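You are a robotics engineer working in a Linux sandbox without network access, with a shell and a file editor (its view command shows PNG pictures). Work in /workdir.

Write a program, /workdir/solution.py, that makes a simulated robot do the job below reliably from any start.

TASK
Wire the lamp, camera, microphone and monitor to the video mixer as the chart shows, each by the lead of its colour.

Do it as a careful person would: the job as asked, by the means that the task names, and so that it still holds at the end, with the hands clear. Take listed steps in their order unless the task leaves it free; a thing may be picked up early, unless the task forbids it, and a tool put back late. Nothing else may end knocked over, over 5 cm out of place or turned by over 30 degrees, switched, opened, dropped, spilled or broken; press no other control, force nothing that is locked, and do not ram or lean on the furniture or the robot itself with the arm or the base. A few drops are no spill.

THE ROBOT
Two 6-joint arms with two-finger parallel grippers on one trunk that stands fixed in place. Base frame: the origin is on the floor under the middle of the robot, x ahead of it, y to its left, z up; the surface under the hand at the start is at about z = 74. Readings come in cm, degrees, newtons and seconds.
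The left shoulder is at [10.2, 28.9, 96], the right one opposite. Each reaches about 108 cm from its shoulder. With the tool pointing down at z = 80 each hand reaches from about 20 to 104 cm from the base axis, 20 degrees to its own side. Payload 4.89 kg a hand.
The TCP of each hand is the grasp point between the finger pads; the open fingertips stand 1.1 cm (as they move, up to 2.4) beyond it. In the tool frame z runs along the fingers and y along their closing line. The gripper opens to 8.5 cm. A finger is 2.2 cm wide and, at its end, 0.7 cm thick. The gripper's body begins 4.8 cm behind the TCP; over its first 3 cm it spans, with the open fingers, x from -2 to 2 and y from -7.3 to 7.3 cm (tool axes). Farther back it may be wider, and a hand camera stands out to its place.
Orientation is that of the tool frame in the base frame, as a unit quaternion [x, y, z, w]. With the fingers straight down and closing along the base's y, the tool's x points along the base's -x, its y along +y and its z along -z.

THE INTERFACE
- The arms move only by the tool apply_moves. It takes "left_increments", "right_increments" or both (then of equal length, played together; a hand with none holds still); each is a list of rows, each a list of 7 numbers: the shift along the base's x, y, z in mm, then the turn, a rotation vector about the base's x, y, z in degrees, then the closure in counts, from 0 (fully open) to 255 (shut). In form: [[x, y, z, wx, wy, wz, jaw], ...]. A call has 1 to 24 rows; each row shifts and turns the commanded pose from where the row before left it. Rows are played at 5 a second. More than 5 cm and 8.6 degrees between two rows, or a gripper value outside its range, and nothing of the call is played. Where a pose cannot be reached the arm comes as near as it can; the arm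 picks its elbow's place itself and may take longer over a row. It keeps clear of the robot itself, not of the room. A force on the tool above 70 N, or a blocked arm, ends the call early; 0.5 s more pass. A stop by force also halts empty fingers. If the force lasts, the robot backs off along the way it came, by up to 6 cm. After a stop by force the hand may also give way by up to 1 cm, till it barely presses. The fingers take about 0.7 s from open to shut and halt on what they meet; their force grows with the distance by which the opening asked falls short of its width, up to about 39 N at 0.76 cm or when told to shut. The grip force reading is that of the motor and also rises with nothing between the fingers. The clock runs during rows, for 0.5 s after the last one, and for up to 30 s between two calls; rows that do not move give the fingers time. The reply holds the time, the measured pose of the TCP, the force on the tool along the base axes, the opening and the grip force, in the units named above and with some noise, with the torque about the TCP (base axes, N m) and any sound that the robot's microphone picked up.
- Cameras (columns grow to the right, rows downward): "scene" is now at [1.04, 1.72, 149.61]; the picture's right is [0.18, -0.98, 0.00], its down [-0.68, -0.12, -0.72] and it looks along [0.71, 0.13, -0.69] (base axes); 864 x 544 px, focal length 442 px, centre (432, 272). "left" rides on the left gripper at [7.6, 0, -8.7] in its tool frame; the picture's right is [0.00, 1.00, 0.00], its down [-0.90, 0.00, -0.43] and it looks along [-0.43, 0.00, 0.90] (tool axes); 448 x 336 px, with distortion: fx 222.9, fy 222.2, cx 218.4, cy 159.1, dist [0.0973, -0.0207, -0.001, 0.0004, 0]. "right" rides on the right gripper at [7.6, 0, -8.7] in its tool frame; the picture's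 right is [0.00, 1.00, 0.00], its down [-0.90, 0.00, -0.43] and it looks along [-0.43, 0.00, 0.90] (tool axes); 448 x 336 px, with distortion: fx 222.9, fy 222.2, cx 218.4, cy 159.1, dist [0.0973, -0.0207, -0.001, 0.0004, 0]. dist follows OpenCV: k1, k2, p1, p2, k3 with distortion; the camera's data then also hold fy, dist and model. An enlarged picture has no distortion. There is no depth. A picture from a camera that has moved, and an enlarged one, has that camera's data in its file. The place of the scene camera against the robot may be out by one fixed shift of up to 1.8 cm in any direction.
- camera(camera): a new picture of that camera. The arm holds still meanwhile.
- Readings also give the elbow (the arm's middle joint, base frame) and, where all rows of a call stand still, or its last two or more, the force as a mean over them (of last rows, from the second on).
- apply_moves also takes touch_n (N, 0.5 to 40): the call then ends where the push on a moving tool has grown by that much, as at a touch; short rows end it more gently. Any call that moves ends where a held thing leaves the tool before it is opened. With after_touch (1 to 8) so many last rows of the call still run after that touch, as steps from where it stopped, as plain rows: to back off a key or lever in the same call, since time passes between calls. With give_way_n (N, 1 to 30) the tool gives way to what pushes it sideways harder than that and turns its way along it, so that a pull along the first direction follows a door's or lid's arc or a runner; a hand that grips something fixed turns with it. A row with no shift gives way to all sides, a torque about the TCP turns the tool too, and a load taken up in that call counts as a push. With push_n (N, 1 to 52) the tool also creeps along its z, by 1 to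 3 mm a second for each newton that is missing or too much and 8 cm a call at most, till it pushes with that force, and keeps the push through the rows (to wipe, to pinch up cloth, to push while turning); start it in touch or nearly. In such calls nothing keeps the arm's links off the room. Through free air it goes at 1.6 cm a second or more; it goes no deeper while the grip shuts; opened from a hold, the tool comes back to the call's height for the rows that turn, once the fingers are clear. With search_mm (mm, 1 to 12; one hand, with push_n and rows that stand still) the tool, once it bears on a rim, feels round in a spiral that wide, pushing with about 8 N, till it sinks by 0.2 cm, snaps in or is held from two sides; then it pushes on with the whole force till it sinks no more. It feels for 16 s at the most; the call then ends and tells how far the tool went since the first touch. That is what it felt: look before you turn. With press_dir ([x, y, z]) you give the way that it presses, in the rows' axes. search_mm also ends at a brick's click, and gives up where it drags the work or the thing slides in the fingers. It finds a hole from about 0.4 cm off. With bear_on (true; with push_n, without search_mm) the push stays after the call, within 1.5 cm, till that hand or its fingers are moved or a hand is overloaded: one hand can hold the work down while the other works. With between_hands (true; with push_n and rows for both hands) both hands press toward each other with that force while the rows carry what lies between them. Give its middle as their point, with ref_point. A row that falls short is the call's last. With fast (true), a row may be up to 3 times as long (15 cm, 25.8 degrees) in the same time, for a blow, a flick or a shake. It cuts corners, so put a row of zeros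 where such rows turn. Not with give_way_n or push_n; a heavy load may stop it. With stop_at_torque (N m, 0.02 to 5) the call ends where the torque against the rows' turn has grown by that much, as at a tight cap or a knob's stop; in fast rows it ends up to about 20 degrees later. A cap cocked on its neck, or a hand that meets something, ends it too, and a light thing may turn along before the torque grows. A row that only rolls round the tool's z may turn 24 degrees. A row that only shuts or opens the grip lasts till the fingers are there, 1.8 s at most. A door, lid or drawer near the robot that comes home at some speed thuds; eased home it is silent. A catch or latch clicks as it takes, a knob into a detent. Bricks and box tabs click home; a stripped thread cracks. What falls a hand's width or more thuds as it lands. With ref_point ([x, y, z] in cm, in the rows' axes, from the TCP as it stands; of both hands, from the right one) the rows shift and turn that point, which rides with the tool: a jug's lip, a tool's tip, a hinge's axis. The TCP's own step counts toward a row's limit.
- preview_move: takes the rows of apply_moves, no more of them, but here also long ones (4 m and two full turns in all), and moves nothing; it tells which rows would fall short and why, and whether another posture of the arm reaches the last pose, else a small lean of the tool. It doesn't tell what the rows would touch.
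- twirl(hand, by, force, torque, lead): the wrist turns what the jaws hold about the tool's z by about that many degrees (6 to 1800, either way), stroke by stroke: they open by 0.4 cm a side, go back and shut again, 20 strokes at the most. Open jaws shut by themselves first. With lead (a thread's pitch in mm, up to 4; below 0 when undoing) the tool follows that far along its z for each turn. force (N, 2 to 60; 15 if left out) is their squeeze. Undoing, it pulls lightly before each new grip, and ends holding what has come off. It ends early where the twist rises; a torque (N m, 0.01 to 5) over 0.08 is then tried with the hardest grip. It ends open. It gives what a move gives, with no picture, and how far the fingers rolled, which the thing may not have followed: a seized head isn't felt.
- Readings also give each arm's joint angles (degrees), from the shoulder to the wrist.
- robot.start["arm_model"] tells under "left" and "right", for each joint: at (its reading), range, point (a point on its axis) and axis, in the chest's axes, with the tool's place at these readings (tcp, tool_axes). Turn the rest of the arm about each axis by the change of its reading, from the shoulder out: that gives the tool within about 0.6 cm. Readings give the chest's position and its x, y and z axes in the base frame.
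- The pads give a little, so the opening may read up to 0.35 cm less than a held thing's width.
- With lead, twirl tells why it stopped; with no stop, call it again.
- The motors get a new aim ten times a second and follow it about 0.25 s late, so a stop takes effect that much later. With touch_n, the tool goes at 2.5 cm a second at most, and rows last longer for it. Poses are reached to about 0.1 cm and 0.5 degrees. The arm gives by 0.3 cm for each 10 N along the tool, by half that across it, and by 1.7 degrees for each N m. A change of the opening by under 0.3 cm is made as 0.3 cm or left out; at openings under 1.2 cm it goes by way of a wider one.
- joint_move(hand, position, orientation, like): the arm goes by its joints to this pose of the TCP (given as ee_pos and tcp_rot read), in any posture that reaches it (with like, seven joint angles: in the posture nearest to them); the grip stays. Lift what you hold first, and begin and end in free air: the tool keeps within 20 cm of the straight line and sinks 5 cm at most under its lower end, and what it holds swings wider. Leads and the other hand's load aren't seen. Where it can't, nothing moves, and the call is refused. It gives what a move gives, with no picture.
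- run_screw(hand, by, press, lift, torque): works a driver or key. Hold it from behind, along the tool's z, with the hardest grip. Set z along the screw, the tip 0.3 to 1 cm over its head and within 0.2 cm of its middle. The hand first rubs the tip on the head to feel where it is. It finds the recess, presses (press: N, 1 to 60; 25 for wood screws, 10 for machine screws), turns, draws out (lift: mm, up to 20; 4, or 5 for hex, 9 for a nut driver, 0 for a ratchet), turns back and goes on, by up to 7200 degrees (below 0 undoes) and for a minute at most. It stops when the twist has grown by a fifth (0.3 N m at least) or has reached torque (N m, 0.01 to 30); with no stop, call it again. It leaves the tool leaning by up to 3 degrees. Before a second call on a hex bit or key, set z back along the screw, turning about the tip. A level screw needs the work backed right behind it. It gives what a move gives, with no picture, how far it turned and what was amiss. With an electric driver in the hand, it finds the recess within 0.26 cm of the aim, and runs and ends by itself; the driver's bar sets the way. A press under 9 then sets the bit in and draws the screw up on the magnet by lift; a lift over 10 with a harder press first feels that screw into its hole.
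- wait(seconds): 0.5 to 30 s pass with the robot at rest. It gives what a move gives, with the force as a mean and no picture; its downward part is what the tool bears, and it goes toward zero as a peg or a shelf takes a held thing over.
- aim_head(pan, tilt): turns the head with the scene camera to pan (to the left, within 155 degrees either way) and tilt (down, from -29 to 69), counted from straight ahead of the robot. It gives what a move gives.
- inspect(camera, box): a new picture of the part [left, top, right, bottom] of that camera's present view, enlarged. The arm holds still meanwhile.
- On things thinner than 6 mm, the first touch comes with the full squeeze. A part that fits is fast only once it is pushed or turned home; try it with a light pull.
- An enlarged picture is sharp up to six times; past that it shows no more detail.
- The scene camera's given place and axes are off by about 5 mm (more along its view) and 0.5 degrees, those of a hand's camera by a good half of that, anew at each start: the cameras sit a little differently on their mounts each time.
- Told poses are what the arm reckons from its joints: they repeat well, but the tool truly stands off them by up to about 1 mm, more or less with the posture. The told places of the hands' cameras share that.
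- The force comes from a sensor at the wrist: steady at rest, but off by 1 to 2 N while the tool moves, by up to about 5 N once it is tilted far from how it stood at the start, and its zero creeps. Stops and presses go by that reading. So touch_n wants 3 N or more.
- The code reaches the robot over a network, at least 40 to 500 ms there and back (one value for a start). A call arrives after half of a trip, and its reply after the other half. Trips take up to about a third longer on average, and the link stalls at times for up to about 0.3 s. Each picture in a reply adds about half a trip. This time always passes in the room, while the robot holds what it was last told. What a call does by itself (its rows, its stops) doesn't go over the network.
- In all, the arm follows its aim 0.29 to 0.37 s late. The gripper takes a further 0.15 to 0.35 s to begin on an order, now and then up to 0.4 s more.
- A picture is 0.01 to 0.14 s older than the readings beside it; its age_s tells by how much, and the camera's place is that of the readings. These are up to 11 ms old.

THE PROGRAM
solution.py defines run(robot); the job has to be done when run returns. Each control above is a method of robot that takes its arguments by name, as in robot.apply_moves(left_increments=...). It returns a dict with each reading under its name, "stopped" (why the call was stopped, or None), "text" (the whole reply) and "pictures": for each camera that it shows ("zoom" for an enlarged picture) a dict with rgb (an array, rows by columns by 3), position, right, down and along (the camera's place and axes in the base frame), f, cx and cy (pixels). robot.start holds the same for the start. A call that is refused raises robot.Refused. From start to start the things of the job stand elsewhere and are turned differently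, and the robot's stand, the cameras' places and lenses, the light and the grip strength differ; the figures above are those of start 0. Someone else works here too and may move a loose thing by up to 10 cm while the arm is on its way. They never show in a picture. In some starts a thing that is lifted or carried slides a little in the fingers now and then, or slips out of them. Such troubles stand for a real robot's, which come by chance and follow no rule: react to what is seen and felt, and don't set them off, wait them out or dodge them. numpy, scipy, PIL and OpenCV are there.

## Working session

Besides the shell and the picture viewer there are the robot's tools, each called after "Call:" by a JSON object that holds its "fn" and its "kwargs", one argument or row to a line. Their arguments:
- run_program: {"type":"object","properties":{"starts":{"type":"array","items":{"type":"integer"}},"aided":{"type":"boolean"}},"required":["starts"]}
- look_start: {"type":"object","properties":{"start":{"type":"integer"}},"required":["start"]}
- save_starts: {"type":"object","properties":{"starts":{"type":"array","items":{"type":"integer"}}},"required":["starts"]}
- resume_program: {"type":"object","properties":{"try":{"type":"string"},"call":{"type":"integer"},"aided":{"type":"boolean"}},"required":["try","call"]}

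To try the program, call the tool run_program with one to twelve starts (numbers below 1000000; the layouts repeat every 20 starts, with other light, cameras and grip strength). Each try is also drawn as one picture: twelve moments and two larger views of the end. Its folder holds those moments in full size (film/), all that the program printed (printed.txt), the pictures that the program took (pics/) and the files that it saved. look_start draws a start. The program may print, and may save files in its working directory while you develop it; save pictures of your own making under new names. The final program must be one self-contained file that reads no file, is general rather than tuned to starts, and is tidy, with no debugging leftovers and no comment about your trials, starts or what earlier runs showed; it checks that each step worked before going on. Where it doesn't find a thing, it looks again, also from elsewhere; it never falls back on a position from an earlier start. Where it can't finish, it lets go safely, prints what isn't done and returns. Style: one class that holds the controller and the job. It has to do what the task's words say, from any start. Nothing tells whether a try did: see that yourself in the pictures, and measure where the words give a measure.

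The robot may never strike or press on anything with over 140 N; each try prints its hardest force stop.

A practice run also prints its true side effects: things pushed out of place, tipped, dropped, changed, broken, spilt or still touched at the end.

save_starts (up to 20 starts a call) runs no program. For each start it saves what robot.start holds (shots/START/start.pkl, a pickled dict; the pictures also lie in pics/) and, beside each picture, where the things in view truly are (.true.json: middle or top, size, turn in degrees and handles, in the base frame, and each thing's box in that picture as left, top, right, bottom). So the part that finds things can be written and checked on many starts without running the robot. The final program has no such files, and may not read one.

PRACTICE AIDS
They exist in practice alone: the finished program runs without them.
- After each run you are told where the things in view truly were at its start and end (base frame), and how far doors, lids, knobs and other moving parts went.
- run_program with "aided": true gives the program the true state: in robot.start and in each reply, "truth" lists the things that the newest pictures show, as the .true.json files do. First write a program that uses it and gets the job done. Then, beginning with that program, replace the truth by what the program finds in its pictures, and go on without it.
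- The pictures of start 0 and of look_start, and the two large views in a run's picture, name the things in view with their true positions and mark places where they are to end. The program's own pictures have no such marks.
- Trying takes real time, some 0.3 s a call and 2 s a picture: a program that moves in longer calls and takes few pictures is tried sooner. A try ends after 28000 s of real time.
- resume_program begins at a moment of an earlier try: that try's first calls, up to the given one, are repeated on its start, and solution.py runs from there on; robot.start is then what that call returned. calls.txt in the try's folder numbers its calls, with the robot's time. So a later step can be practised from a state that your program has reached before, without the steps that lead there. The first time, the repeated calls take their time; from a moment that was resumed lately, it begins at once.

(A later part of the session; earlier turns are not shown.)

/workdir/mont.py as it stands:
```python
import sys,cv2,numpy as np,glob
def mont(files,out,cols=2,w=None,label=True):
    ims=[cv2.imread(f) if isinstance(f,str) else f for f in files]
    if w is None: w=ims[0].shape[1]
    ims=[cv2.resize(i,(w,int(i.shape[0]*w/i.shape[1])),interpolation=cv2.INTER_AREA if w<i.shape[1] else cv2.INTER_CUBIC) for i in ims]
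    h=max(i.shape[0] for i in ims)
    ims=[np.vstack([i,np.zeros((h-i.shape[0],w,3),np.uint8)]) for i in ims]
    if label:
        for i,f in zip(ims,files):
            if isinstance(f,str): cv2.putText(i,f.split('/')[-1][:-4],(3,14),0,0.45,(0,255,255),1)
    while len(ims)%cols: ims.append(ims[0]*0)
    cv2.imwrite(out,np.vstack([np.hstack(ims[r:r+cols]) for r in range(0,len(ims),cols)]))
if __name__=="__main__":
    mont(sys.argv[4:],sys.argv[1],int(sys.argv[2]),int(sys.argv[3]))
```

```bash
cd /workdir && sed -n 256,318p src/f_job.py; sed -n 1,330p src/g_act.py
```

```text
    def close_views(self, hand, word):
        """Views of a thing's printed face from an empty hand, each from another place."""
        pose = self.poses[word]
        if word == "MIXER":
            stands = (-7, 0, 13, 0, 15), (-12, 0, 12, 0, 32), (-3, 0, 15, 0, 0), (-8, 5, 14, -25, 20)
        else:
            stands = ((-6, 0, 7, 0, 20), (-6, 2, 8, -15, 20), (-6, -2, 8, 15, 20), (-7, 4, 9, -25, 20),
                      (-7, -4, 9, 25, 20), (-10, 0, 10, 0, 25), (-14, 0, 15, 0, 25))
        for *offset, turn, lean in stands:
            stand = np.array([*(pose[:3] + about_z(pose[3]) @ offset), pose[3] + turn, lean, 0])
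            if self.clearance(hand, [stand], FULL_OPENING) > 2.5:
                self.travel(hand, stand, FULL_OPENING)
                yield self.look(hand, pose[:3], 26 if word == "MIXER" else 15)

    def sight(self, hand, word):
        """Measures a thing's pose from near by; the mixer's print is wide enough to give its height as well."""
        thing, marks = self.things[word], self.marks[word]
        for view in self.close_views(hand, word):
            guesses = self.poses[word] + lattice((0, -2, 2), [0], [0], (0, -3, 3))
            pose, likeness = find_face([view], thing, marks, guesses, 0.13, 3.5)
            if pose is not None:
                pose, likeness = fit_face([view], thing, marks, pose, 0.06, (1, 1, thing is MIXER, 1))
                self.note('sight', word, pose, pose - self.poses[word], likeness)  #DEV
            if likeness > (0.45 if thing is MIXER else 0.6):
                self.poses[word] = pose
                return
        raise RuntimeError(f"the {word} is not where it was seen")

    def check_table(self, hand):
        """Corrects the table's height if the mixer stood on a cable when that was measured."""
        self.sight(hand, "MIXER")
        drop = self.table + MIXER.height - self.poses["MIXER"][2] - 0.08
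        self.note('drop', drop)  #DEV
        if drop > 0.07:
            self.table -= drop
            for pose in (self.scene_error, *(self.poses[device.word] for device in DEVICES)):
                pose[2] -= drop

    def read_mixer(self, hand):
        """Reads the names of the mixer's ports; the spacing of its print gives the table's height."""
        words = [device.word for device in DEVICES]
        for view in self.close_views(hand, "MIXER"):
            pose, likeness = find_face([view], MIXER, MIXER.marks, [self.poses["MIXER"]], MIXER.cell, 5)
            if likeness < 0.6:
                continue
            self.poses["MIXER"] = fit_face([view], MIXER, MIXER.marks, pose, 0.12, (1, 1, 1, 1))[0]
            places = self.read_words(view, "MIXER", port_label, words, PORT_PLACES, 0.07)
            if places:
                self.ports = dict(zip(words, places))
                marks = tuple(mark for device, place in zip(DEVICES, places)
                              for mark in (port_label(device.word, place), socket_mark(device.plug, place)))
                pose, likeness = fit_face([view], MIXER, marks, self.poses["MIXER"], 0.06, (1, 1, 1, 1))
                self.note('mixer', pose, likeness)  #DEV
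                if likeness > 0.6:
                    self.marks["MIXER"], self.poses["MIXER"], self.table = marks, pose, pose[2] - MIXER.height
                    return
        raise RuntimeError("the mixer's ports are not legible")

    def get_bearings(self):
        """Finds everything, calibrates the hands' cameras, and brings the scene camera in line with them."""
        self.park()
        self.poses, self.colours, self.ports = {}, {}, {}

    # ------------------------------------------------------------ taking up and putting down plugs

    def grip_gap(self, grip, plug):
        if self.stranded(plug):
            return -np.inf
        pose = grip_pose(grip, plug, self.table)
        return self.clearance(grip.hand, [pose, shifted(pose, 5 * UP)], 2 + grip_play(grip), enough=0)

    def hemmed_in(self, word, grip, plug):
        """Whether a finger would come down on another loose plug."""
        half = (self.things[word].plug.width + grip_play(grip)) / 2 + 0.35
        tips = lattice((-0.75, 0, 0.75), (-half, half), [0], [0.35])
        tips[:, :3] = plug[:3] + tips[:, :3] @ about_z(plug[3] + grip.skew).T
        return any(box_gap(tips, other, self.things[name].plug.boxes) < 0.1
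                   for name, lead in self.leads.items() for other in lead.plugs if length(other[:3] - plug[:3]) > 0.5)

    def measure_plug(self, word, plug, grip):
        """From beside and above a plug, which its cable may prop up: its pose, how well that fits, and any clutter."""
        hand, kind, colour = grip.hand, self.things[word].plug, self.colours[word]
        above = shifted(grip_pose(grip, plug, self.table), 5 * UP)
        opening = max(5, kind.width + grip_play(grip))
        beside = max((shifted(above, about_z(plug[3]) @ offset) for offset in product((0, 4, -4), (6, -6), [1])),
                     key=lambda pose: min(2.0, self.clearance(hand, [pose], opening)))
        while self.clearance(hand, [above], opening) < 0.3 and above[2] < beside[2] + 4:
            above = shifted(above, UP)
        views = []
        for pose in (beside, above):
            self.travel(hand, pose, opening, (0, 14) if views else (14, 20, 26))
            views.append(self.look(hand, plug[:3], 10))
        flat, _ = fit_plug(views[1:], [colour], kind, plug, (0.3, 0.3, 0, 8, 0), (10, 4, 1.5))
        propped, score = fit_plug(views, [colour], kind, flat, (0.2, 0.2, 0.3, 5, 8), (10, 4, 1.5))
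        seen = flat if abs(propped[4]) < 2.5 and propped[2] - flat[2] < 0.25 else propped
        flank = lattice(np.arange(-1.2, 1.3, 0.2), kind.width / 2 + np.arange(0.2, 0.9, 0.15), [0])
        flanks = project(views[1], seen[:3] + np.array([flank, -flank]) @ plug_axes(seen).T)
        clutter = np.mean(sample(colour_map(views[1].rgb, *COLOURS), flanks) > 0.5, axis=1).max()
        self.note('pick', word, grip, flat - plug, 'propped', propped - flat, clutter, score)  #DEV
        return seen, score, clutter

    def take(self, word, plug, grip, strict=False):
        """Shuts the fingers on a plug, and returns how it lay."""
        hand, colour, width = grip.hand, self.colours[word], self.things[word].plug.width
        self.attempts.append((word, plug[:2]))
        seen, score, clutter = self.measure_plug(word, plug, grip)
        if strict and score < 0.3 - 0.02 * self.setbacks[word]:
            raise RuntimeError(f"the {colour} plug does not show clearly")
        if clutter > 0.07:
            if strict and self.setbacks[word] < 5:
                raise RuntimeError(f"a cable lies against the {colour} plug")
            grip = grip._replace(floor=OVER_CABLES)
        if score < 0.2:
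            seen = plug
        if self.grip_gap(grip, seen) < 0:
            raise RuntimeError(f"no room for the fingers at the {colour} plug")
        pose = grip_pose(grip, seen, self.table)
        self.travel(hand, shifted(pose, 2.5 * UP), width + grip_play(grip), (0, 14, 20))
        self.held[hand] = hold = Record(word=word, taken_at=pose, place=(seen[:3] - pose[:3]) @ tool_axes(pose),
                                        axes=tool_axes(pose).T @ plug_axes(seen))
        free = self.force(hand)
        if not self.move(hand, pose, pace=0.5, rest=1, touch_n=12):
            if strict or self.aim[hand][2] > pose[2] + 0.3:
                raise RuntimeError(f"something is under the fingers at the {colour} plug")
            self.move(hand, shifted(self.aim[hand], 0.15 * UP))
        for opening in (width + 0.3, width - 0.2, 0):
            if (self.force(hand) - free)[2] > 9:
                raise RuntimeError(f"the fingers ride up on the {colour} plug")
            hold.width = self.set_jaw(hand, opening)
        if hold.width < 0.3:
            raise RuntimeError(f"the fingers missed the {colour} plug")
        return seen.copy()

    def pick(self, word, plug, grip):
        """Grips a plug squarely and notes how it sits in the hand."""
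        hand, kind, colour = grip.hand, self.things[word].plug, self.colours[word]
        seen = self.take(word, plug, grip, strict=True)
        hold = self.held[hand]
        if abs(hold.width - kind.width) > (0.08 if kind is FLAT else 0.2) * (1 + self.setbacks[word]):
            raise RuntimeError(f"the fingers closed to {hold.width} cm on the {colour} plug")
        view = self.look(hand, seen[:3], 7)
        position, axes = view.tool
        seen[:3] -= axes[:, 1] * ((seen[:3] - position) @ axes[:, 1])
        seen[3] = bearing(axes[:, 1]) + (90 if grip.toward_tip else -90)
        lying, _ = fit_plug([view], [colour], kind, seen, [[*0.1 * heading(seen[3]), 0, 0]], (5, 2))
        hold.place, hold.axes = (lying[:3] - position) @ axes, axes.T @ plug_axes(lying)
        hold.seen = self.fit_held(hold, view, np.zeros(5))[0]
        self.note('held', hold.width, lying - seen, hold.place, self.force(hand))  #DEV

    def fit_held(self, hold, view, start):
        """How a held plug appears to lie, in the frame that it had when it was gripped."""
        view = reframed(reframed(view, *view.tool), hold.place, hold.axes)
        across = unit(np.cross(view.position, (0, 1, 0)))
        return fit_plug([view], [self.colours[hold.word]], self.things[hold.word].plug, start,
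                        [[*0.2 * across, 0, 0]], (12, 5, 2))

    def held_plug(self, hand):
        """The middle and the direction of the held plug in the tool frame, allowing for any slide."""
        hold, pose = self.held[hand], self.aim[hand]
        if abs(self.reading[hand + "_grip_width"] - hold.width) > 0.15:
            raise RuntimeError("the plug has slipped out of the fingers")
        view = self.look(hand, pose[:3] + tool_axes(pose) @ hold.place, 7)
        seen, score = self.fit_held(hold, view, hold.seen)
        slide = seen - hold.seen
        self.note('slide', slide, score)  #DEV
        if length(slide) > 0.5 or score < 0.1:
            raise RuntimeError("the plug has slid in the fingers")
        return hold.place + hold.axes @ slide[:3], hold.axes[:, 0]

    def carry(self, hand, goal, height):
        """Lifts the held plug and takes it to goal."""
        start = shifted(self.aim[hand], UP * max(0, self.table + height - self.aim[hand][2]))
        if arm_balls(hand, start, 2) is None:
            start = shifted(self.aim[hand], 3 * UP)
        way = self.route(hand, start, goal, 2, (height, 12, 16))
        if way is None:
            raise RuntimeError(f"no clear way for the {hand} hand with the plug")
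        self.move(hand, start, *way, pace=2.0, rest=1)

    def put_down(self, hand, pose):
        """Lowers the held plug to the table at pose and lets it go."""
        pose = shifted(pose, UP * max(0, self.held[hand].taken_at[2] - pose[2]))
        self.move(hand, shifted(pose, UP), pace=1.5)
        self.move(hand, shifted(pose, 0.05 * UP), pace=0.3, touch_n=6)
        self.leave_lying(hand)

    def let_go(self, hand, retreat):
        self.set_jaw(hand, np.clip(self.reading[hand + "_grip_width"] + 1.2, 2.4, FULL_OPENING))
        self.held[hand] = None
        self.move(hand, shifted(self.aim[hand], retreat), pace=1.0)

    def leave_lying(self, hand):
        """Lets go and rises, opening wider on the way so that no plug stays wedged between the fingers."""
        self.let_go(hand, 1.5 * UP)
        above = shifted(self.aim[hand], 3.5 * UP)
        if self.clearance(hand, [self.aim[hand], above], 5) > 0.3:
            self.set_jaw(hand, 5)
        self.move(hand, above, pace=1.0)
        self.shake_off(hand)

    def shake_off(self, hand):
        """Looks whether a cable clings to an open finger, and shakes it off."""
        pose, axes = self.aim[hand], tool_axes(self.aim[hand])
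        half = self.reading[hand + "_grip_width"] / 2
        pads = lattice(np.linspace(-0.6, 1, 5), (-half, half), np.linspace(-1, 1.8, 15) - half ** 2 / 14)
        for _ in range(3):
            view = self.look(hand, pose[:3], 8)
            tint = sample(colour_map(view.rgb, *COLOURS), project(reframed(view, *view.tool), pads))
            self.note('fingers', np.sum(tint > 0.5))  #DEV
            if np.sum(tint > 0.5) < 3:
                return
            self.move(hand, *[shifted(pose, -7 * axes[:, 2]), pose] * 3, pace=8, rest=1, fast=True)

    # ------------------------------------------------------------ plugging in

    def mouth_pose(self, word, in_mixer, grip, middle, direction):
        """The hand's pose that has a plug, given in the tool frame, with its tip at the socket's mouth."""
        yaw = self.poses["MIXER" if in_mixer else word][3]
        lean = wrap(-90 * in_mixer - np.degrees(np.arctan2(-direction[2], -direction[0])))
        pose = np.array([*self.socket(word, in_mixer)[0], yaw, lean, 0])
        if grip.roll:
            pose = rolled(pose, grip.roll)
        return shifted(pose, -tool_axes(pose) @ (middle + direction * (BODY_LENGTH / 2 + self.things[word].plug.tip)))

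    def plugging_grips(self, word, in_mixer, plug):
        """For each hand, the best grip with which a plug can be both taken up and put into its socket."""
        place, inward = self.socket(word, in_mixer)
        leans = (34, 40, 28) if in_mixer else (20, 12, 30, 4, 38)
        rolls = (0,) if in_mixer or self.things[word].plug is FLAT else (0, 15, -15, 28, -28)
        for hand in self.hands_for((place + plug[:3]) / 2):
            if self.hemmed_in(word, Grip(hand, in_mixer, 0), plug):
                return
            fitting = [lean for lean in leans if self.grip_gap(Grip(hand, in_mixer, lean), plug) > 0.7]
            for need, roll, lean in product((0.3, 0, -0.7), rolls, fitting):
                grip = Grip(hand, in_mixer, lean, roll=roll)
                pose = grip_pose(grip, plug, self.table)
                axes = tool_axes(pose)
                mouth = self.mouth_pose(word, in_mixer, grip, (plug[:3] - pose[:3]) @ axes, heading(plug[3]) @ axes)
                if self.clearance(hand, [shifted(mouth, -2 * inward), shifted(mouth, inward)], 2) > need:
                    yield grip
                    break

    def find_socket(self, hand, word, in_mixer):
        """From the hand that holds the plug before it: by how much a socket is seen off its expected place."""
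        name = "MIXER" if in_mixer else word
        pose = np.append(self.socket(word, in_mixer)[0], self.poses[name][3])
        view = self.look(hand, pose[:3], 7)
        for mark in (socket_mark(self.things[word].plug), port_label(word, 0) if in_mixer else self.marks[word][0]):
            likeness, place = match_marks(view, self.things[name], (mark,), pose, 0.04, 1.0)
            ray, shift = unit(place - view.position), place - pose[:3]
            self.note('socket', word, in_mixer, shift, likeness)  #DEV
            if likeness > 0.45:
                return shift - ray * (shift @ ray)
        return None

    def push_in(self, hand, mouth, place, inward, kind):
        """Pushes the plug from mouth till it snaps home: elsewhere if it meets the rim, tilted if it jams."""
        across = tool_axes(mouth)[:, 1]
        for a, b in ((0, 0), (0, -2), (0, 2), (1.6, 0), (-1.6, 0), (0, 4), (0, -4), (0, 6), (0, -6)):
            for tilt in np.copysign(1, b) * np.array((0, 5, -5, 10)):
                start = shifted(pivoted(mouth, place, mouth + (0, 0, 0, 0, tilt, 0)),
                                0.1 * (a * across + b * np.cross(inward, across)))
                if tilt and self.clearance(hand, [start], 2) < -0.5:
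                    continue
                self.move(hand, shifted(start, -0.4 * inward), pace=0.8, rest=2)
                self.note('try', a, b, tilt)  #DEV
                if self.push(hand, start, place, inward, kind):
                    return True
                sunk = (self.measured(hand)[0] - start[:3]) @ inward
                self.move(hand, shifted(self.aim[hand], -(sunk + 0.6) * inward), pace=0.8, rest=1)
                if sunk > kind.tip + 0.2:
                    return False
                if sunk < 0.45:
                    break
        return False

    def push(self, hand, start, place, inward, kind):
        """One push, giving way sideways but bearing down so that the thing stays put; True at the snap."""
        free, depths, aside, twist, self.sounds = self.force(hand), [-0.4], np.zeros(3), 0, []
        trace = []  #DEV
        for depth in np.arange(0.5, kind.tip + 2.0, 0.22):
            pose = shifted(twisted(start, place, inward, twist), depth * inward + aside)
            self.move(hand, pose, pace=0.3, pressing=True)
            felt = self.force(hand) - free
            push, sunk = -felt @ inward, (self.measured(hand)[0] - start[:3]) @ inward
            depths.append(sunk)
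            trace.append(f'{sunk:.2f}:{push:.0f}')  #DEV
            if any("snap" in sound for sound in self.sounds):
                self.note('snap', *trace, felt, aside)  #DEV
                if inward[2] and np.diff(depths)[-2:].max() < 0.22:
                    return False
                self.move(hand, shifted(pose, -inward * max(0, push - 2) / STIFFNESS), pressing=True)
                return True
            on_rim = sunk < 0.2 or (sunk < 0.45 and sunk - depths[-2] < 0.07)
            sliding = sunk > kind.tip + (0.35 if push > 13 else 1.0)
            if on_rim and push > 8:
                if kind is not FLAT or sunk < 0.2 or twist or not (twist := self.wiggle(hand, place, inward)):
                    break
            elif push > 26 or sliding:
                break
            elif not on_rim:
                sideways = felt - np.clip(push, 3, 9) * UP
                aside += np.clip((sideways - inward * (sideways @ inward)) / (60, 60, 36), -0.13, 0.13)
        self.note('miss', *trace, felt, aside)  #DEV
        return False

    def wiggle(self, hand, place, inward):
        """Twists a flat plug that sticks in its socket's mouth; the angle at which it sinks in, or 0."""
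        pose, stuck = self.aim[hand], self.measured(hand)[0]
        for angle in (1.5, 3, 4.5, -1.5, -3, -4.5, -6, 6, 0):
            self.move(hand, twisted(pose, place, inward, angle), pace=0.3, pressing=True)
            if (self.measured(hand)[0] - stuck) @ inward > 0.05:
                self.note('wiggle', angle, (self.measured(hand)[0] - stuck) @ inward)  #DEV
                return angle
        self.note('wiggle none')  #DEV
        return 0

    def unloaded_force(self, hand, lean):
        """What the wrist's sensor reads with the empty hand leaning toward the mixer."""
        mixer = self.poses["MIXER"]
        self.travel(hand, np.array([*(mixer[:3] + (-10, 0, 13)), mixer[3], lean, 0]))
        self.move(hand, rest=3)
        return self.force(hand)

    def connect(self, word, in_mixer, plug, grip):
        """Takes a loose plug to its socket in the device or the mixer."""
        hand, self.shifts[word] = grip.hand, 0
        self.sight(hand, "MIXER" if in_mixer else word)
        unloaded = self.unloaded_force(hand, 90 - grip.lean) if in_mixer else None
        self.pick(word, plug, grip)
        hold, (place, inward) = self.held[hand], self.socket(word, in_mixer)
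        mouth = self.mouth_pose(word, in_mixer, grip, hold.place, hold.axes[:, 0])
        before = shifted(mouth, -2.2 * inward)
        self.carry(hand, before, 10.5 if in_mixer else 7.5)
        mouth = self.mouth_pose(word, in_mixer, grip, *self.held_plug(hand))
        for aside in (0, 1.5, -1.5):
            self.move(hand, shifted(before, aside * tool_axes(before)[:, 1] - 0.5 * abs(aside) * inward), pace=1.0)
            if (offset := self.find_socket(hand, word, in_mixer)) is not None:
                break
        else:
            raise RuntimeError("the socket is not where it was seen")
        self.move(hand, before, pace=1.0, rest=3)
        if in_mixer: self.note('tension', length(self.force(hand) - unloaded))  #DEV
        if in_mixer and length(self.force(hand) - unloaded) > 2.8 + self.setbacks[word]:
            raise RuntimeError("the cable has caught on something")
        if not self.push_in(hand, shifted(mouth, offset), place + offset, inward, self.things[word].plug):
            self.move(hand, before, pace=1.0)
            raise RuntimeError("the plug did not go in")
        self.home[word, in_mixer] = Record(grip=grip, hold=hold, gap=0.0, presses=0)
        self.let_go(hand, -5 * tool_axes(mouth)[:, 2])
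        if in_mixer:
            self.back_out(hand, np.sign(self.poses[word][1] - place[1]))

    def back_out(self, hand, side):
        """Draws an empty hand away from the mixer, rolling it out of a loop of the cable if one holds it back."""
        near = self.aim[hand]
        away = -tool_axes(near)[:, 2]
        for spin in side * np.array((0, 80, -80)):
            start = shifted(near, away) + (0, 0, 0, 0, 0, spin)
            if self.clearance(hand, [self.aim[hand], start, shifted(start, 13 * away)], self.opening[hand]) > 0:
                self.move(hand, start, pace=1.0, rest=2)
                self.note('back out', spin)  #DEV
                if self.move(hand, shifted(start, 13 * away), pace=0.4, touch_n=3):
                    return
                self.note('HELD BACK', spin, self.force(hand), self.aim[hand])  #DEV
                self.move(hand, start, pace=1.0)

    def press_home(self, word, in_mixer):
        """Grips a plug that stands proud of its socket and pushes it in again."""
        seat, kind = self.home[word, in_mixer], self.things[word].plug
        hand = seat.grip.hand
        seat.presses += 1
        self.sight(hand, "MIXER" if in_mixer else word)
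        inward = self.socket(word, in_mixer)[1]
        mouth = self.mouth_pose(word, in_mixer, seat.grip, seat.hold.place, seat.hold.axes[:, 0])
        pose, away = shifted(mouth, (kind.tip - seat.gap) * inward), -tool_axes(mouth)[:, 2]
        self.travel(hand, shifted(pose, 5 * away), kind.width + 1.2)
        try:
            if self.move(hand, pose, pace=0.5, rest=1, touch_n=4) and self.set_jaw(hand, 0) > kind.width - 0.3:
                free = self.force(hand)
                for depth in np.arange(0.3, seat.gap + (1.3 if in_mixer else 0.7), 0.2):
                    self.move(hand, shifted(pose, depth * inward), pace=0.3, pressing=True)
                    self.note('press', depth, self.force(hand) - free, (self.measured(hand)[0] - pose[:3]) @ inward)  #DEV
                    if (free - self.force(hand)) @ inward > (18 if in_mixer else 15):
                        break
                self.move(hand, shifted(self.aim[hand], -0.35 * inward), pressing=True)
        finally:
            self.let_go(hand, 5 * away)

    def overlap(self, word, cable):
        """How much a lead that lies so is in the way of the other leads and their plugs."""
        spaces = [length(cable - plug[:2]).min()
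```

```bash
cd /workdir && sed -n 330,743p src/g_act.py
```

```text
        spaces = [length(cable - plug[:2]).min()
                  for other, lead in self.leads.items() if other != word for plug in lead.plugs]
        crossing = self.cell_value(self.leads[word].clear, cable) < 1.5
        return 0.25 * crossing.sum() + 2 * ramp(np.array(spaces), 4.5, 1.5).sum() + 2.5 * self.hooks(word, cable)

    def lane(self, word):
        """Points under the plug in a device's socket, and under its cable till that reaches the table."""
        place, inward = self.socket(word, False)
        return (place - np.outer(range(8), inward))[:, :2]

    def hooks(self, word, cable):
        """How surely a lead that lies so runs under another device's plug, by a way too long for it."""
        own, port, risk = self.lane(word)[4], self.socket(word, True)[0][:2], 0
        for other in self.leads.keys() - {word}:
            lane = self.lane(other)
            way = length(lane[2] - own) + np.hypot(length(port - lane[2]), 10)
            risk += (ramp(length(cable[:, None] - lane).min(), 2, 0.8) * np.interp(way, (27, 35), (0.2, 1))
                     * (1 if (other, False) in self.home else 0.6))
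        return risk

    def disorder(self, word, cable, loose_ends):
        """How much trouble is in store if a lead lies so, with its loose plugs at the given points of the cable."""
        cost = self.overlap(word, cable)
        for place in cable[loose_ends]:
            space = min(self.cell_value(self.leads[word].clear, place), length(cable[8:-8] - place).min())
            cost += (2 * ramp(space, 4.5, 1.5) + 4 * ramp(self.edge_distance(place), 8, 2)
                     + ramp(self.depth_behind_fronts(place), -13, -7))
        return cost

    def connection_cost(self, word, in_mixer, end, cable):
        """The cost of taking a loose end to its socket, with the lead lying as cable. Slack makes loops."""
        place, inward = self.socket(word, in_mixer)
        tail, spread = place - 6 * inward, length(cable[-1] - place[:2])
        cost = snag(end, tail) + 0.03 * length(cable[0] - place[:2])
        if in_mixer:
            return cost + 7 * self.hooks(word, cable)
        return (cost + self.disorder(word, drawn(cable[4:], tail), [-1]) + np.interp(spread, (5, 15, 25), (5, 0.5, 0))
                + 3 * ramp(spread, 24, 14) * ramp(self.edge_distance(cable[-1]), 13, 6)
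                + 2.5 * ramp(self.cell_value(self.leads[word].clear, self.lane(word)).min(), 1.5, 0.5))

    def plan_connections(self, word, in_mixer):
        """The ways to plug in one end of a lead as it lies, with their costs."""
        for end in self.leads[word].ends:
            cost = (self.connection_cost(word, in_mixer, end, end.cable) + 5 * end.crowded
                    + end.attempts * (3 + 2 * end.attempts))
            for rank, grip in enumerate(self.plugging_grips(word, in_mixer, end.plug)):
                loops = grip_pose(grip, end.plug, self.table)[3] * (end.cable[-1, 1] - end.plug[1]) > 0
                yield (cost + 0.5 * rank + 2 * self.glare[grip.hand] + 0.6 * loops + self.whim(word),
                       partial(self.connect, word, in_mixer, end.plug, grip))

    def whim(self, word):
        """A random cost that grows with a lead's setbacks, so that a failed choice is not made for ever."""
        return self.dice.uniform(0, self.setbacks[word])

    # ------------------------------------------------------------ laying a plug ready

    def dragging_grips(self, word, end, leans, skews):
        """The grips with which a plug can be pulled over the table."""
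        crowded = end.crowded or end.attempts
        for skew, toward_tip, lean, hand in product(skews, (True, False), leans, self.hands_for(end.plug)):
            grip = Grip(hand, toward_tip, lean, OVER_CABLES if crowded or abs(skew) > 45 else 0.2, skew)
            if not self.hemmed_in(word, grip, end.plug) and self.grip_gap(grip, end.plug) > (0.15 if skew else 0.5):
                yield grip

    def within_span(self, word, place, spare=0.0):
        """Whether a place is near enough to where a lead is plugged in."""
        return all(length(place[:3] - socket) < self.LEAD_SPAN - spare for socket in self.filled_sockets(word))

    def littered(self, word, start, goal):
        """For what length other leads lie in the way of something dragged from start to goal."""
        line = np.linspace(start[:3], goal[:3], 20)
        return np.mean(self.cell_value(self.leads[word].clear, line) < 2) * length(goal[:3] - start[:3])

    def resting_spots(self, word, end):
        """Where a loose end could be dragged to: the plug's pose, how the lead would lie, and the drag's cost."""
        for distance, direction in product((5, 8, 11, 14, 18, 23), range(80, 281, 20)):
            spot = np.array([*(end.plug[:3] + distance * heading(direction)), direction, 0])
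            if self.cell_value(self.room, spot) > 4 and self.within_span(word, spot):
                cost = (0.03 * distance + abs(direction - 180) / 150 + abs(wrap(direction - end.plug[3])) / 150
                        + 0.1 * self.littered(word, end.plug, spot) + snag(end, spot) + 0.3 * self.whim(word))
                yield spot, drawn(end.cable, spot), cost

    def plan_shifts(self, word, in_mixer=None):
        """The best way, if any, to drag a plug so that its lead can be plugged in, or just lies tidier."""
        ends, options = self.leads[word].ends, []
        loose = [0, -1][:len(ends)]
        for end, other in zip(ends, ends[::-1]) if self.shifts[word] < 6 else ():
            grips = list(self.dragging_grips(word, end, (0, -20, 20, -35, 35), (0, 35, -35, 65, -65, 90)))
            if not grips:
                continue
            if end.attempts > 1:
                self.dice.shuffle(grips)
            if end.attempts < 4:
                grips.sort(key=lambda grip: abs(grip.skew))
            effort = (1 + 1.5 * self.shifts[word] + 1.5 * end.crowded + end.attempts ** 2 / 2
                      + abs(grips[0].skew) / 25 + self.whim(word))
            present = self.disorder(word, end.cable, loose)
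            other_ready = in_mixer is False and other is not end and any(self.plugging_grips(word, False, other.plug))
            for spot, cable, cost in self.resting_spots(word, end):
                cost, disorder = cost + effort, self.disorder(word, cable, loose)
                if in_mixer is not None:
                    cost += 0.4 * disorder
                    options.append((cost + self.connection_cost(word, in_mixer, end, cable), end, grips, spot, True))
                elif self.overlap(word, cable) < self.overlap(word, end.cable) - 0.7:
                    options.append((cost + 4.5 + 1.5 * (disorder - present), end, grips, spot, False))
                if other_ready and length(cable[-1] - other.plug[:2]) < 2:
                    cost += 5 * other.crowded + self.connection_cost(word, False, other, cable[::-1])
                    options.append((cost, end, grips, spot, False))
        for cost, end, grips, spot, for_socket in sorted(options, key=lambda option: option[0]):
            if not for_socket or any(self.plugging_grips(word, in_mixer, shifted(spot, (1.5, 0, 0)))):
                for grip in grips[:8]:
                    start, goal = (grip_pose(grip, plug, self.table) for plug in (end.plug, spot))
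                    if self.can_drag(grip.hand, start, goal):
                        return [(cost, partial(self.shift, word, end.plug, grip, goal))]
        return []

    def can_drag(self, hand, start, goal, lift=DRAG_LIFT):
        way = [shifted(start, self.DRAG_LIFT * UP), shifted(goal, lift * UP), goal]
        return abs(start[3] - goal[3]) < 200 and self.clearance(hand, way, 2, 0.1) > 0.1

    def pull(self, hand, goal):
        """Takes a held lead toward goal bit by bit; False if it gets taut or begins to drag something along."""
        self.move(hand, rest=3)
        free, strains = self.force(hand), [0.0]
        for pose in stepped([self.aim[hand], goal], 0.7, 7):
            self.move(hand, pose, pace=0.4)
            strains.append(length(self.force(hand) - free))
            if strains[-1] > 7 or min(strains[-2:]) > 3.8:
                self.note('strains', np.array(strains).round(1))  #DEV
                return False
        self.note('strain', max(strains))  #DEV
        return True

    def lower(self, hand, height, topple=False):
        """Puts what the hand holds down where it is, aslant if it is to topple."""
        rest = shifted(self.aim[hand], UP * (height - self.aim[hand][2]))
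        aslant = [shifted(rolled(rest, angle), 0.8 * UP) for angle in self.dice.permutation((50, -50)) if topple]
        self.put_down(hand, next((pose for pose in aslant if self.clearance(hand, [rest, pose], 3) > 0.3), rest))

    def shift(self, word, plug, grip, goal):
        """Drags a plug elsewhere, as far as it follows lightly; a flat one on its edge is laid on its face."""
        hand = grip.hand
        self.shifts[word] += 1
        self.take(word, plug, grip)
        self.move(hand, shifted(self.aim[hand], self.DRAG_LIFT * UP), pace=1.0)
        self.move(hand, shifted(goal, self.DRAG_LIFT * UP), pace=1.5, touch_n=4.5)
        self.lower(hand, goal[2], topple=self.held[hand].width < self.things[word].plug.width - 0.3)

    def edge_distance(self, place):
        """How far a place is from the table's edge, or from other things than those to be wired."""
        return self.cell_value(self.room, place) + max(0, 10 + self.depth_behind_fronts(place))

    def stranded(self, plug):
        """Whether a plug lies at the table's edge or hangs over it."""
        return self.edge_distance(plug) < 1.5

    def cable_holds(self, word):
        """Places, with the cable's bearing there, where a lead's cable runs straight and by itself."""
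        lead = self.leads[word]
        own, every = (self.places(*np.nonzero(seen > 0.5)) for seen in (lead.map, np.maximum(lead.map, lead.others)))
        for place in own[self.cell_value(self.room, own) > 2.5][::25]:
            near = every[length(every - place) < 2.4]
            if len(near) > 60:
                spreads, ways = np.linalg.eigh(np.cov(near.T))
                if spreads[0] < 0.33 ** 2 and spreads[1] > 1.2 ** 2:
                    yield np.array([*near.mean(axis=0), self.table + 0.3, (bearing(ways[:, 1]) + 90) % 180 - 90, 0])

    def outermost_end(self, word):
        """A lead's loose plug that is nearest to the table's edge; for one that does not show, such a bit of cable."""
        lead, sockets = self.leads[word], self.filled_sockets(word)
        ends = [plug[:3] for plug in lead.plugs]
        if len(ends) + len(sockets) < 2:
            bits = np.insert(self.places(*np.nonzero(lead.map > 0.5))[::10], 2, self.table, axis=1)
            ends += [bit for bit in bits if all(length(bit - socket) > 8 for socket in sockets)]
        return min(ends, key=self.edge_distance, default=None)

    def overhang(self, word):
        """How much of a lead's length does not show on the table."""
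        shown = np.uint8((self.leads[word].map > 0.4) & (self.room > 0))
        rims, _ = cv2.findContours(shown, cv2.RETR_LIST, cv2.CHAIN_APPROX_TC89_KCOS)
        return max(0, LEAD_LENGTH + BODY_LENGTH - sum(cv2.arcLength(rim, True) for rim in rims) * self.GRID_CELL / 2)

    def drags(self, word, end):
        """Ways to draw a plug after its cable: the cost, where the cable is held and laid down, and the lift."""
        for hold, distance, turn in product(self.cable_holds(word), (6, 9, 12, 15, 18), range(-75, 76, 25)):
            slack = length(hold[:3] - end)
            spot = shifted(hold, distance * heading(bearing(hold[:3] - end) + turn))
            gain = self.cell_value(self.room, spot[:3] - (slack + 2) * unit(spot[:3] - end))
            if self.cell_value(self.room, spot) > 3 and self.within_span(word, spot, min(slack, 18)):
                yield 0.2 * slack + 0.05 * distance + 0.01 * abs(turn) - min(gain, 6), hold, spot, self.DRAG_LIFT

    def hoists(self, word, end):
        """Like drags, for a hanging plug: it is lifted and swung round, as a cable pushed back would spring out."""
        hanging, sockets = self.overhang(word), self.filled_sockets(word)
        for hold in sorted(self.cable_holds(word), key=lambda hold: length(hold[:3] - end))[:8]:
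            slack = length(hold[:3] - end) + hanging
            lift = np.clip(slack + 3, 11, 18)
            outward = hold[3] + 180 * (heading(hold[3]) @ (end - hold[:3]) < 0)
            for distance, direction, turn in product((9, 13, 17, 21), range(0, 360, 15), range(-120, 121, 30)):
                spot = shifted(hold, distance * heading(direction)) + (0, 0, 0, turn, 0)
                landing = shifted(spot, slack * heading(outward + turn))
                room = self.cell_value(self.room, np.linspace(spot, 1.3 * landing - 0.3 * spot, 4)).min()
                cost = (0.3 * slack + 0.05 * distance + 0.005 * abs(turn) - min(room, 10)
                        + 0.5 * max(0, 7 + max(map(self.depth_behind_fronts, (spot, landing)))))
                for socket in sockets:
                    reach = max(length(hold[:3] - socket), self.LEAD_SPAN - slack)
                    cost += (abs(wrap(outward + turn - bearing(spot[:3] - socket))) / 40
                             + 0.3 * max(0, length(hold[:3] - socket) - length(spot[:3] - socket))
                             + 2 * max(0, length(spot[:3] + lift * UP - socket) - reach))
                if room > 3:
                    yield cost + 0.1 * self.littered(word, spot, landing), hold, spot, lift

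    def plan_tugs(self, word, only_stranded=False):
        """The best way, if any, to fetch a stranded, hidden or hemmed in plug by its cable, with its cost."""
        end = self.outermost_end(word)
        if self.tugs[word] >= 7 or end is None or (only_stranded and not self.stranded(end)):
            return []
        options = [(cost + 0.1 * self.littered(word, hold, spot) + 2 * self.attempts_at(word, hold)
                    + 0.3 * self.whim(word), hold, spot, lift)
                   for cost, hold, spot, lift in (self.drags if self.edge_distance(end) else self.hoists)(word, end)]
        for cost, hold, spot, lift in sorted(options, key=lambda option: option[0]):
            for hand, lean in product(self.hands_for(hold), (0, 20, -20)):
                grip = Grip(hand, False, lean, 0.1)
                start, goal = (grip_pose(grip, place, self.table) for place in (hold, spot))
                if self.grip_gap(grip, hold) > 0.5 and self.can_drag(hand, start, goal, lift):
                    return [(cost + 30, partial(self.tug, word, hand, start, goal, lift))]
        return []

    def tug(self, word, hand, start, goal, lift):
        """Draws a plug in by its cable, rising by lift so that a hanging one comes right up onto the table."""
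        self.tugs[word] += 1
        self.attempts.append((word, start[:2]))
        self.travel(hand, shifted(start, 4 * UP), 2.8)
        self.held[hand] = Record(word=word, taken_at=start, place=np.zeros(3), axes=np.eye(3))
        self.move(hand, start, pace=0.5, rest=1, touch_n=12)
        if self.set_jaw(hand, 0) < 0.1:
            raise RuntimeError(f"the fingers missed the {self.colours[word]} cable")
        self.note('cable', self.reading[hand + "_grip_width"])  #DEV
        self.move(hand, shifted(self.aim[hand], self.DRAG_LIFT * UP), pace=1.0)
        self.pull(hand, shifted(goal, lift * UP))
        self.lower(hand, goal[2])
        self.shifts[word] = 0

    # ------------------------------------------------------------ freeing a pinned lead

    def tipping_poses(self, name, turn, lean):
        """The hand's way to rock a thing back: clear of it, about to touch, pressing, and at the stroke's end."""
        axes = about_z(self.poses[name][3])
        place, press, stroke = self.things[name].tipping @ axes.T
        pose = np.array([*(self.poses[name][:3] + place), self.poses[name][3] + turn, lean, 0])
        pose = shifted(pose, -fingertip(pose, press))
        return [shifted(pose, shift) for shift in (-3 * unit(press), -0.6 * unit(press), press, press + stroke)]

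    def plan_freeings(self, word, skews):
        """The ways for one hand to pull a lead out while the other rocks what stands on it, with their costs."""
        lead = self.leads[word]
        for end, plug in zip(lead.ends, lead.plugs):
            names = sorted(lead.pinned_by, key=lambda name: abs(self.poses[name][1] - plug[1])
                           - self.things[name].boxes[0, 1, 1])
            for grip in self.dragging_grips(word, end, (-20, -35, -48, 0, 30), skews):
                pose = grip_pose(grip, plug, self.table)
                goal = grip_pose(grip, np.array([plug[0] - 18, *plug[1:3], 180, 0]), self.table)
                if abs(goal[3] - pose[3]) > 150 or self.clearance(grip.hand, [pose, goal], 2) < 0.5:
                    continue
                balls = arm_balls(grip.hand, pose, 2)[0]
                merits, stances = zip(*(self.tipping_stance(OTHER[grip.hand], name, balls) for name in names))
                if all(stances):
                    cost = (2 * end.crowded + (not grip.toward_tip) + 0.02 * abs(grip.lean + 20) - min(merits)
                            - 0.05 * self.depth_behind_fronts(plug) + 0.4 * self.littered(word, pose, goal))
                    yield cost + self.whim(word), partial(self.free, word, plug, grip, stances)

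    def tipping_stance(self, hand, name, others):
        """The best way to hold the hand that rocks a thing, clear of the other arm's balls, and its merit."""
        best = -np.inf, None
        leans = (20, 8, 32) if name == "MIXER" else (20, 5, 35, 50, 65)
        for turn, lean in product((0, -20, 20, -40, 40, -60, 60), leans):
            poses = self.tipping_poses(name, turn, lean)
            if arm_balls(hand, poses[-1], 0) is not None and self.clearance(hand, poses[:2], 0) > 0.2:
                gap = ball_gap(arm_balls(hand, poses[0], 0)[0], others) - 2.5
                merit = min(gap, 3.0) - 0.02 * abs(turn) - 0.02 * abs(lean - 20)
                if gap > 0 and merit > best[0]:
                    best = merit, (name, turn, lean)
        return best

    def freeing_spots(self, plug, names):
        """Where a plug is drawn to while each thing is rocked; aside, if one would come down on the cable again."""
        fronts = np.array([self.poses[name][0] + self.things[name].boxes[0, 0, 0] for name in names])
        asides = np.clip(2 * (fronts[-1] - fronts), 0, 7) * np.sign(self.poses[names[-1]][1] - plug[1])
        return [np.array([*(plug[:3] + (4 * len(names) - 20 - 8 * count, aside, 0)), 180, 0])
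                for count, aside in enumerate(asides)]

    def clear_spot(self, hand, word, pose):
        """Where to lay a freed plug: back from pose, away from the table's edge and off the other leads."""
        def cost(spot):
            return (4 * ramp(self.edge_distance(spot), 6.5, 2) + ramp(self.cell_value(clear, spot), 3.5, 1)
                    + 0.05 * length(spot - pose) + 9 * (self.clearance(hand, [spot], 2) < 0))

        clear = self.leads[word].clear
        return min((shifted(pose, shift) for shift in lattice(range(1, 13), (0, -2, 2, -4, 4), [0])), key=cost)

    def free(self, word, plug, grip, stances):
        """Draws a lead out from under the things on it, rocking each back in turn."""
        hand, helper, names = grip.hand, OTHER[grip.hand], [name for name, *_ in stances]
        self.freeings[word] += 1
        for name in names:
            self.sight(helper, name)
        self.park(helper)
        self.take(word, plug, grip)
        spots = self.freeing_spots(plug, names)
        litter = sum(self.littered(word, shifted(plug, (-2, 0, 0)), shifted(spot, (-4, 0, 0))) for spot in spots)
        lift = self.DRAG_LIFT if litter else 0.4
        self.move(hand, shifted(self.aim[hand], lift * UP), pace=1.0)
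        for stance, spot in zip(stances, spots):
            clear, near, pressing, tipped = self.tipping_poses(*stance)
            self.travel(helper, clear, 0, (14, 20, 26, 34))
            self.move(helper, near, pace=1.0)
            goal = shifted(grip_pose(grip, spot, self.table), lift * UP)
            if self.clearance(hand, [self.aim[hand], goal], 2) < 0:
                goal[1] += plug[1] - spot[1]
            try:
                self.move(helper, pressing, pace=0.3, pressing=True)
                self.note('pressing', stance[0], self.force(helper))  #DEV
                self.move(helper, tipped, pace=0.3, pressing=True)
                self.note('tipped', stance[0], self.force(helper))  #DEV
                came = self.pull(hand, goal)
                self.note('pulled', came, self.force(hand), self.aim[hand])  #DEV
                self.move(hand, shifted(self.aim[hand], (0.5 if came else 0.9, 0, 0)))
            finally:
                self.move(helper, pressing, near, pace=0.3)
                self.move(helper, clear)
        self.put_down(hand, self.clear_spot(hand, word, shifted(self.aim[hand], -lift * UP)))
        if "MIXER" in names:
            self.park(hand)
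            self.check_table(helper)

    # ------------------------------------------------------------ the whole job

    def next_step(self):
        """Loosened, stranded and pinned plugs come first; then the devices, the mixer's far leads and its near ones."""
        for (word, in_mixer), seat in self.home.items():
            if seat.gap > 0.2 and seat.presses < 2:
                return partial(self.press_home, word, in_mixer)
        words = sorted((word for word in self.colours if self.setbacks[word] < self.PATIENCE),
                       key=lambda word: abs(self.ports[word]))
        pinned = [word for word in words if self.leads[word].pinned_by and self.freeings[word] < 4]
        loose = [word for word in words if word not in pinned]
        stages = [[(partial(self.plan_tugs, only_stranded=True), word) for word in words]]
        stages += [[(partial(self.plan_freeings, skews=skews), word) for word in pinned]
                   for skews in ((0,), (35, -35), (65, -65, 90))]
        for in_mixer, group in ((False, loose), (False, pinned), (True, words[2:]), (True, words[:2])):
            if due := [word for word in group if (word, in_mixer) not in self.home]:
                plans = [partial(plan, in_mixer=in_mixer) for plan in (self.plan_connections, self.plan_shifts)]
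                stages.append([*product((*plans, self.plan_tugs), due),
                               *((self.plan_shifts, word) for word in loose if due != [word])])
        for stage in stages:
            options = [(cost + 0.05 * abs(self.ports[word]), action)
                       for plan, word in stage for cost, action in plan(word)]
            self.note('options', *[f'{a.func.__name__[0]}{a.args[0][:3]}:{c:.1f}' for c, a in options])  #DEV
            if options:
                return min(options, key=lambda option: option[0])[1]
        return None

    def recover(self):
        """Lays whatever a hand holds back on the table."""
        for hand, hold in self.held.items():
            if hold is None:
                continue
            with suppress(RuntimeError):
                if self.reading[hand + "_grip_width"] > 0.3 and length(self.aim[hand][:3] - hold.taken_at[:3]) > 2.6:
                    self.carry(hand, shifted(hold.taken_at, 3 * UP), self.aim[hand][2] - self.table)
                    self.put_down(hand, hold.taken_at)
            for _ in range(3):
                with suppress(RuntimeError):
                    if self.held[hand]:
                        self.move(hand, shifted(self.aim[hand], 0.3 * UP))
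                        self.leave_lying(hand)

    def work(self):
        for _ in range(self.MOST_STEPS):
            word = None
            try:
                if not self.oriented:
                    self.get_bearings()
                if self.checkpoint(): return  #DEV
                self.survey()
                action = self.next_step()
                if action is None:
                    return
                self.note('STEP', action.func.__name__, *action.args)  #DEV
                word = action.args[0]
                action()
            except RuntimeError as trouble:
                print(f"Setback with the {word} lead: {trouble}" if word else f"Setback: {trouble}")
                self.note('TROUBLE', trouble)  #DEV
                self.setbacks[word] += 1
                self.recover()
                if self.setbacks[None] > 3:
                    return

    def run(self):
        try:
            self.work()
        except self.robot.Refused as refusal:
            print(f"Stopped: {refusal}")
            self.recover()
        with suppress(RuntimeError):
            self.park()
        missing = [f"{device.word} lead at the {'mixer' if in_mixer else 'device'}"
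                   for device in DEVICES for in_mixer in (False, True) if (device.word, in_mixer) not in self.home]
        print("Not plugged in: " + ", ".join(missing) if missing else "All four leads are plugged in.")


def run(robot):
    Wiring(robot).run()
```

```bash
cd /workdir && grep -n -B14 -A12 'seated? LAMP True' runs/075_start500/log.txt | cut -c1-260 | head -80; echo ------; grep -n -B14 -A12 'seated? LAMP True' runs/075_start506/log.txt | cut -c1-260 | head -60; cat pz.py
```

```text
180-293 t514 sight MIXER [91.41 10.43 78.87 -6.54] [-0.01 -0.01 -0.03 0.01] 0.81
181-299 t524 pick LAMP <left True 34 0.15 0 0> [0.16 -0.04 0 0.34 0] propped [-0.01 -0.02 -0.2 -0.18 0.39] 0.00 0.42
182-305 t532 held 1.18 [-0.01 -0.04 0 0 0] [-0.1 -0 2.6] [0 1.1 1]
183-308 t539 slide [-0.02 0 0 0 0] 0.28
184-310 t540 socket LAMP True [0.24 -0.03 0] 0.88
185-311 t542 tension 1.83
186-312 t544 try 0 0 0.00
187-314 t546 miss 0.18:5 0.19:9 [-4.4 0.6 8.9] [0 0 0]
188-316 t548 try 0 -2 -0.00
189-322 t554 snap 0.26:4 0.38:8 0.49:8 0.55:10 0.61:13 1.04:11 [-1.2 -0.5 11.1] [-0.12 0.01 0]
190-326 t560 back out 0.00
191-332 t572 search LAMP [85.08 29.96 77.1 3.05] 0.63
192-332 t572 track LAMP 0.22 [0 0 0 0]
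193-332 t572 seated? LAMP False (0.34, 0.34) 0.99 0.99
194:332 t572 seated? LAMP True (0.00, 18.67) 0.00 0.00
195-332 t572 weak plug LAMP [85.88 33.21 74.7 129.79 0] 0.28
196-332 t572 weak plug LAMP [83.4 65.95 74.7 60.87 0] 0.16
197-332 t572 lead LAMP ([85.88 33.21 74.7 129.79 0]) ((None, False)) ()
198-332 t572 lead CAMERA ([64.54 22.72 74.7 94.43 0]) ((None, False)) ()
199-332 t572 weak plug MIC [83.87 6.18 74.7 248.94 0] 0.26
200-332 t572 weak plug MIC [85.98 9.04 74.7 68.57 0] 0.39
201-332 t572 lead MIC ([73.04 5.32 74.7 184.67 0]) ((None, False)) ()
202-332 t572 weak plug MONITOR [80.47 -17.8 74.7 84.4 0] 0.20
203-332 t572 lead MONITOR ([72.41 -8.15 74.7 130.96 0]) ((None, False)) ()
204-332 t572 STEP press_home LAMP False
205-334 t580 sight LAMP [93.37 42.3 77.1 17.73] [-0.03 0.01 0 0.07] 0.76
206-338 t589 press 0.30 [-6.7 -2.1 2.1] 0.04
------
286-408 t754 options
287-408 t754 options
288-408 t754 options
289-408 t754 options cLAM:7.0 cLAM:7.5 sLAM:10.6 tLAM:26.1 sCAM:11.5
290-408 t754 STEP connect LAMP True [61.04 24.33 74.57 77.2 0] <left True 34 0.15 0 0>
291-410 t763 sight MIXER [79.1 5.2 78.67 1.1] [0.1 0.08 -0.05 -0.11] 0.71
292-416 t774 pick LAMP <left True 34 0.15 0 0> [-0.04 0.04 0 0.07 0] propped [0.01 -0 -0.38 -0.09 1.43] 0.00 0.43
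293-422 t784 held 1.20 [0 0.01 0 0 0] [-0.06 -0 2.49] [-1.6 0.3 1.2]
294-425 t791 slide [-0.02 0 0 0 0] 0.32
295-427 t792 socket LAMP True [0.44 0.05 0] 0.82
296-428 t794 tension 0.77
297-429 t796 try 0 0 0.00
298-435 t802 snap 0.25:5 0.34:6 0.50:8 0.59:12 0.68:14 1.06:10 [-0.2 -0.2 10.1] [-0.14 0.01 0]
299-439 t809 back out 0.00
300:445 t821 seated? LAMP True (0.00, 2.12) 0.00 0.00
301-445 t821 weak plug LAMP [78.11 65.93 74.57 99.93 0] 0.24
302-445 t821 weak plug LAMP [72.68 60 74.57 41.88 0] 0.20
303-445 t821 lead LAMP () () ()
304-445 t821 weak plug CAMERA [76.35 13.85 74.57 251.72 0] 0.24
305-445 t821 lead CAMERA ([65.58 3.61 74.57 250.4 0]) ((22, False)) ()
306-445 t821 weak plug MIC [74.49 63.97 74.57 94.04 0] 0.16
307-445 t821 weak plug MIC [71.88 -3.15 74.57 251.46 0] 0.25
308-445 t821 weak plug MIC [73.63 2.28 74.57 75.65 0] 0.28
309-445 t821 lead MIC ([59.71 12.56 74.57 166.46 0]) ((12, False)) ()
310-445 t821 lead MONITOR () () ()
311-445 t821 options tLAM:32.6
312-445 t821 STEP tug LAMP left [69.39 34.64 76.7 57.99 20 0] [65.81 26.38 76.7 57.99 20 0] 1.80
"""pz.py run call... -> paths of the zoom pictures taken at these calls"""
import sys,glob
def pz(run,*calls):
    d=glob.glob(f'/workdir/runs/{run}')[0]
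    n=[int(l.split()[0]) for l in open(d+'/calls.txt') if 'inspect' in l]
    f=sorted(glob.glob(d+'/pics/*zoom.png'),key=lambda s:int(s.split('/')[-1].split('_')[0]))
    m=dict(zip(n[-len(f):],f)); return [m[int(c)] for c in calls]
if __name__=='__main__': print(*pz(*sys.argv[1:]))
```

```bash
cd /workdir && sed -n 326,334p runs/075_start500/calls.txt | cut -c1-200; python mont.py my/a.png 3 620 $(python pz.py 075_start500 330 331 332) $(python pz.py 075_start506 443 444 445)
```

```text
326 560.4 s apply_moves
327 565.8 s apply_moves
328 568.3 s apply_moves
329 572.2 s apply_moves
330 572.4 s inspect
331 572.6 s inspect
332 572.8 s inspect
333 580.5 s apply_moves
334 580.6 s inspect
```

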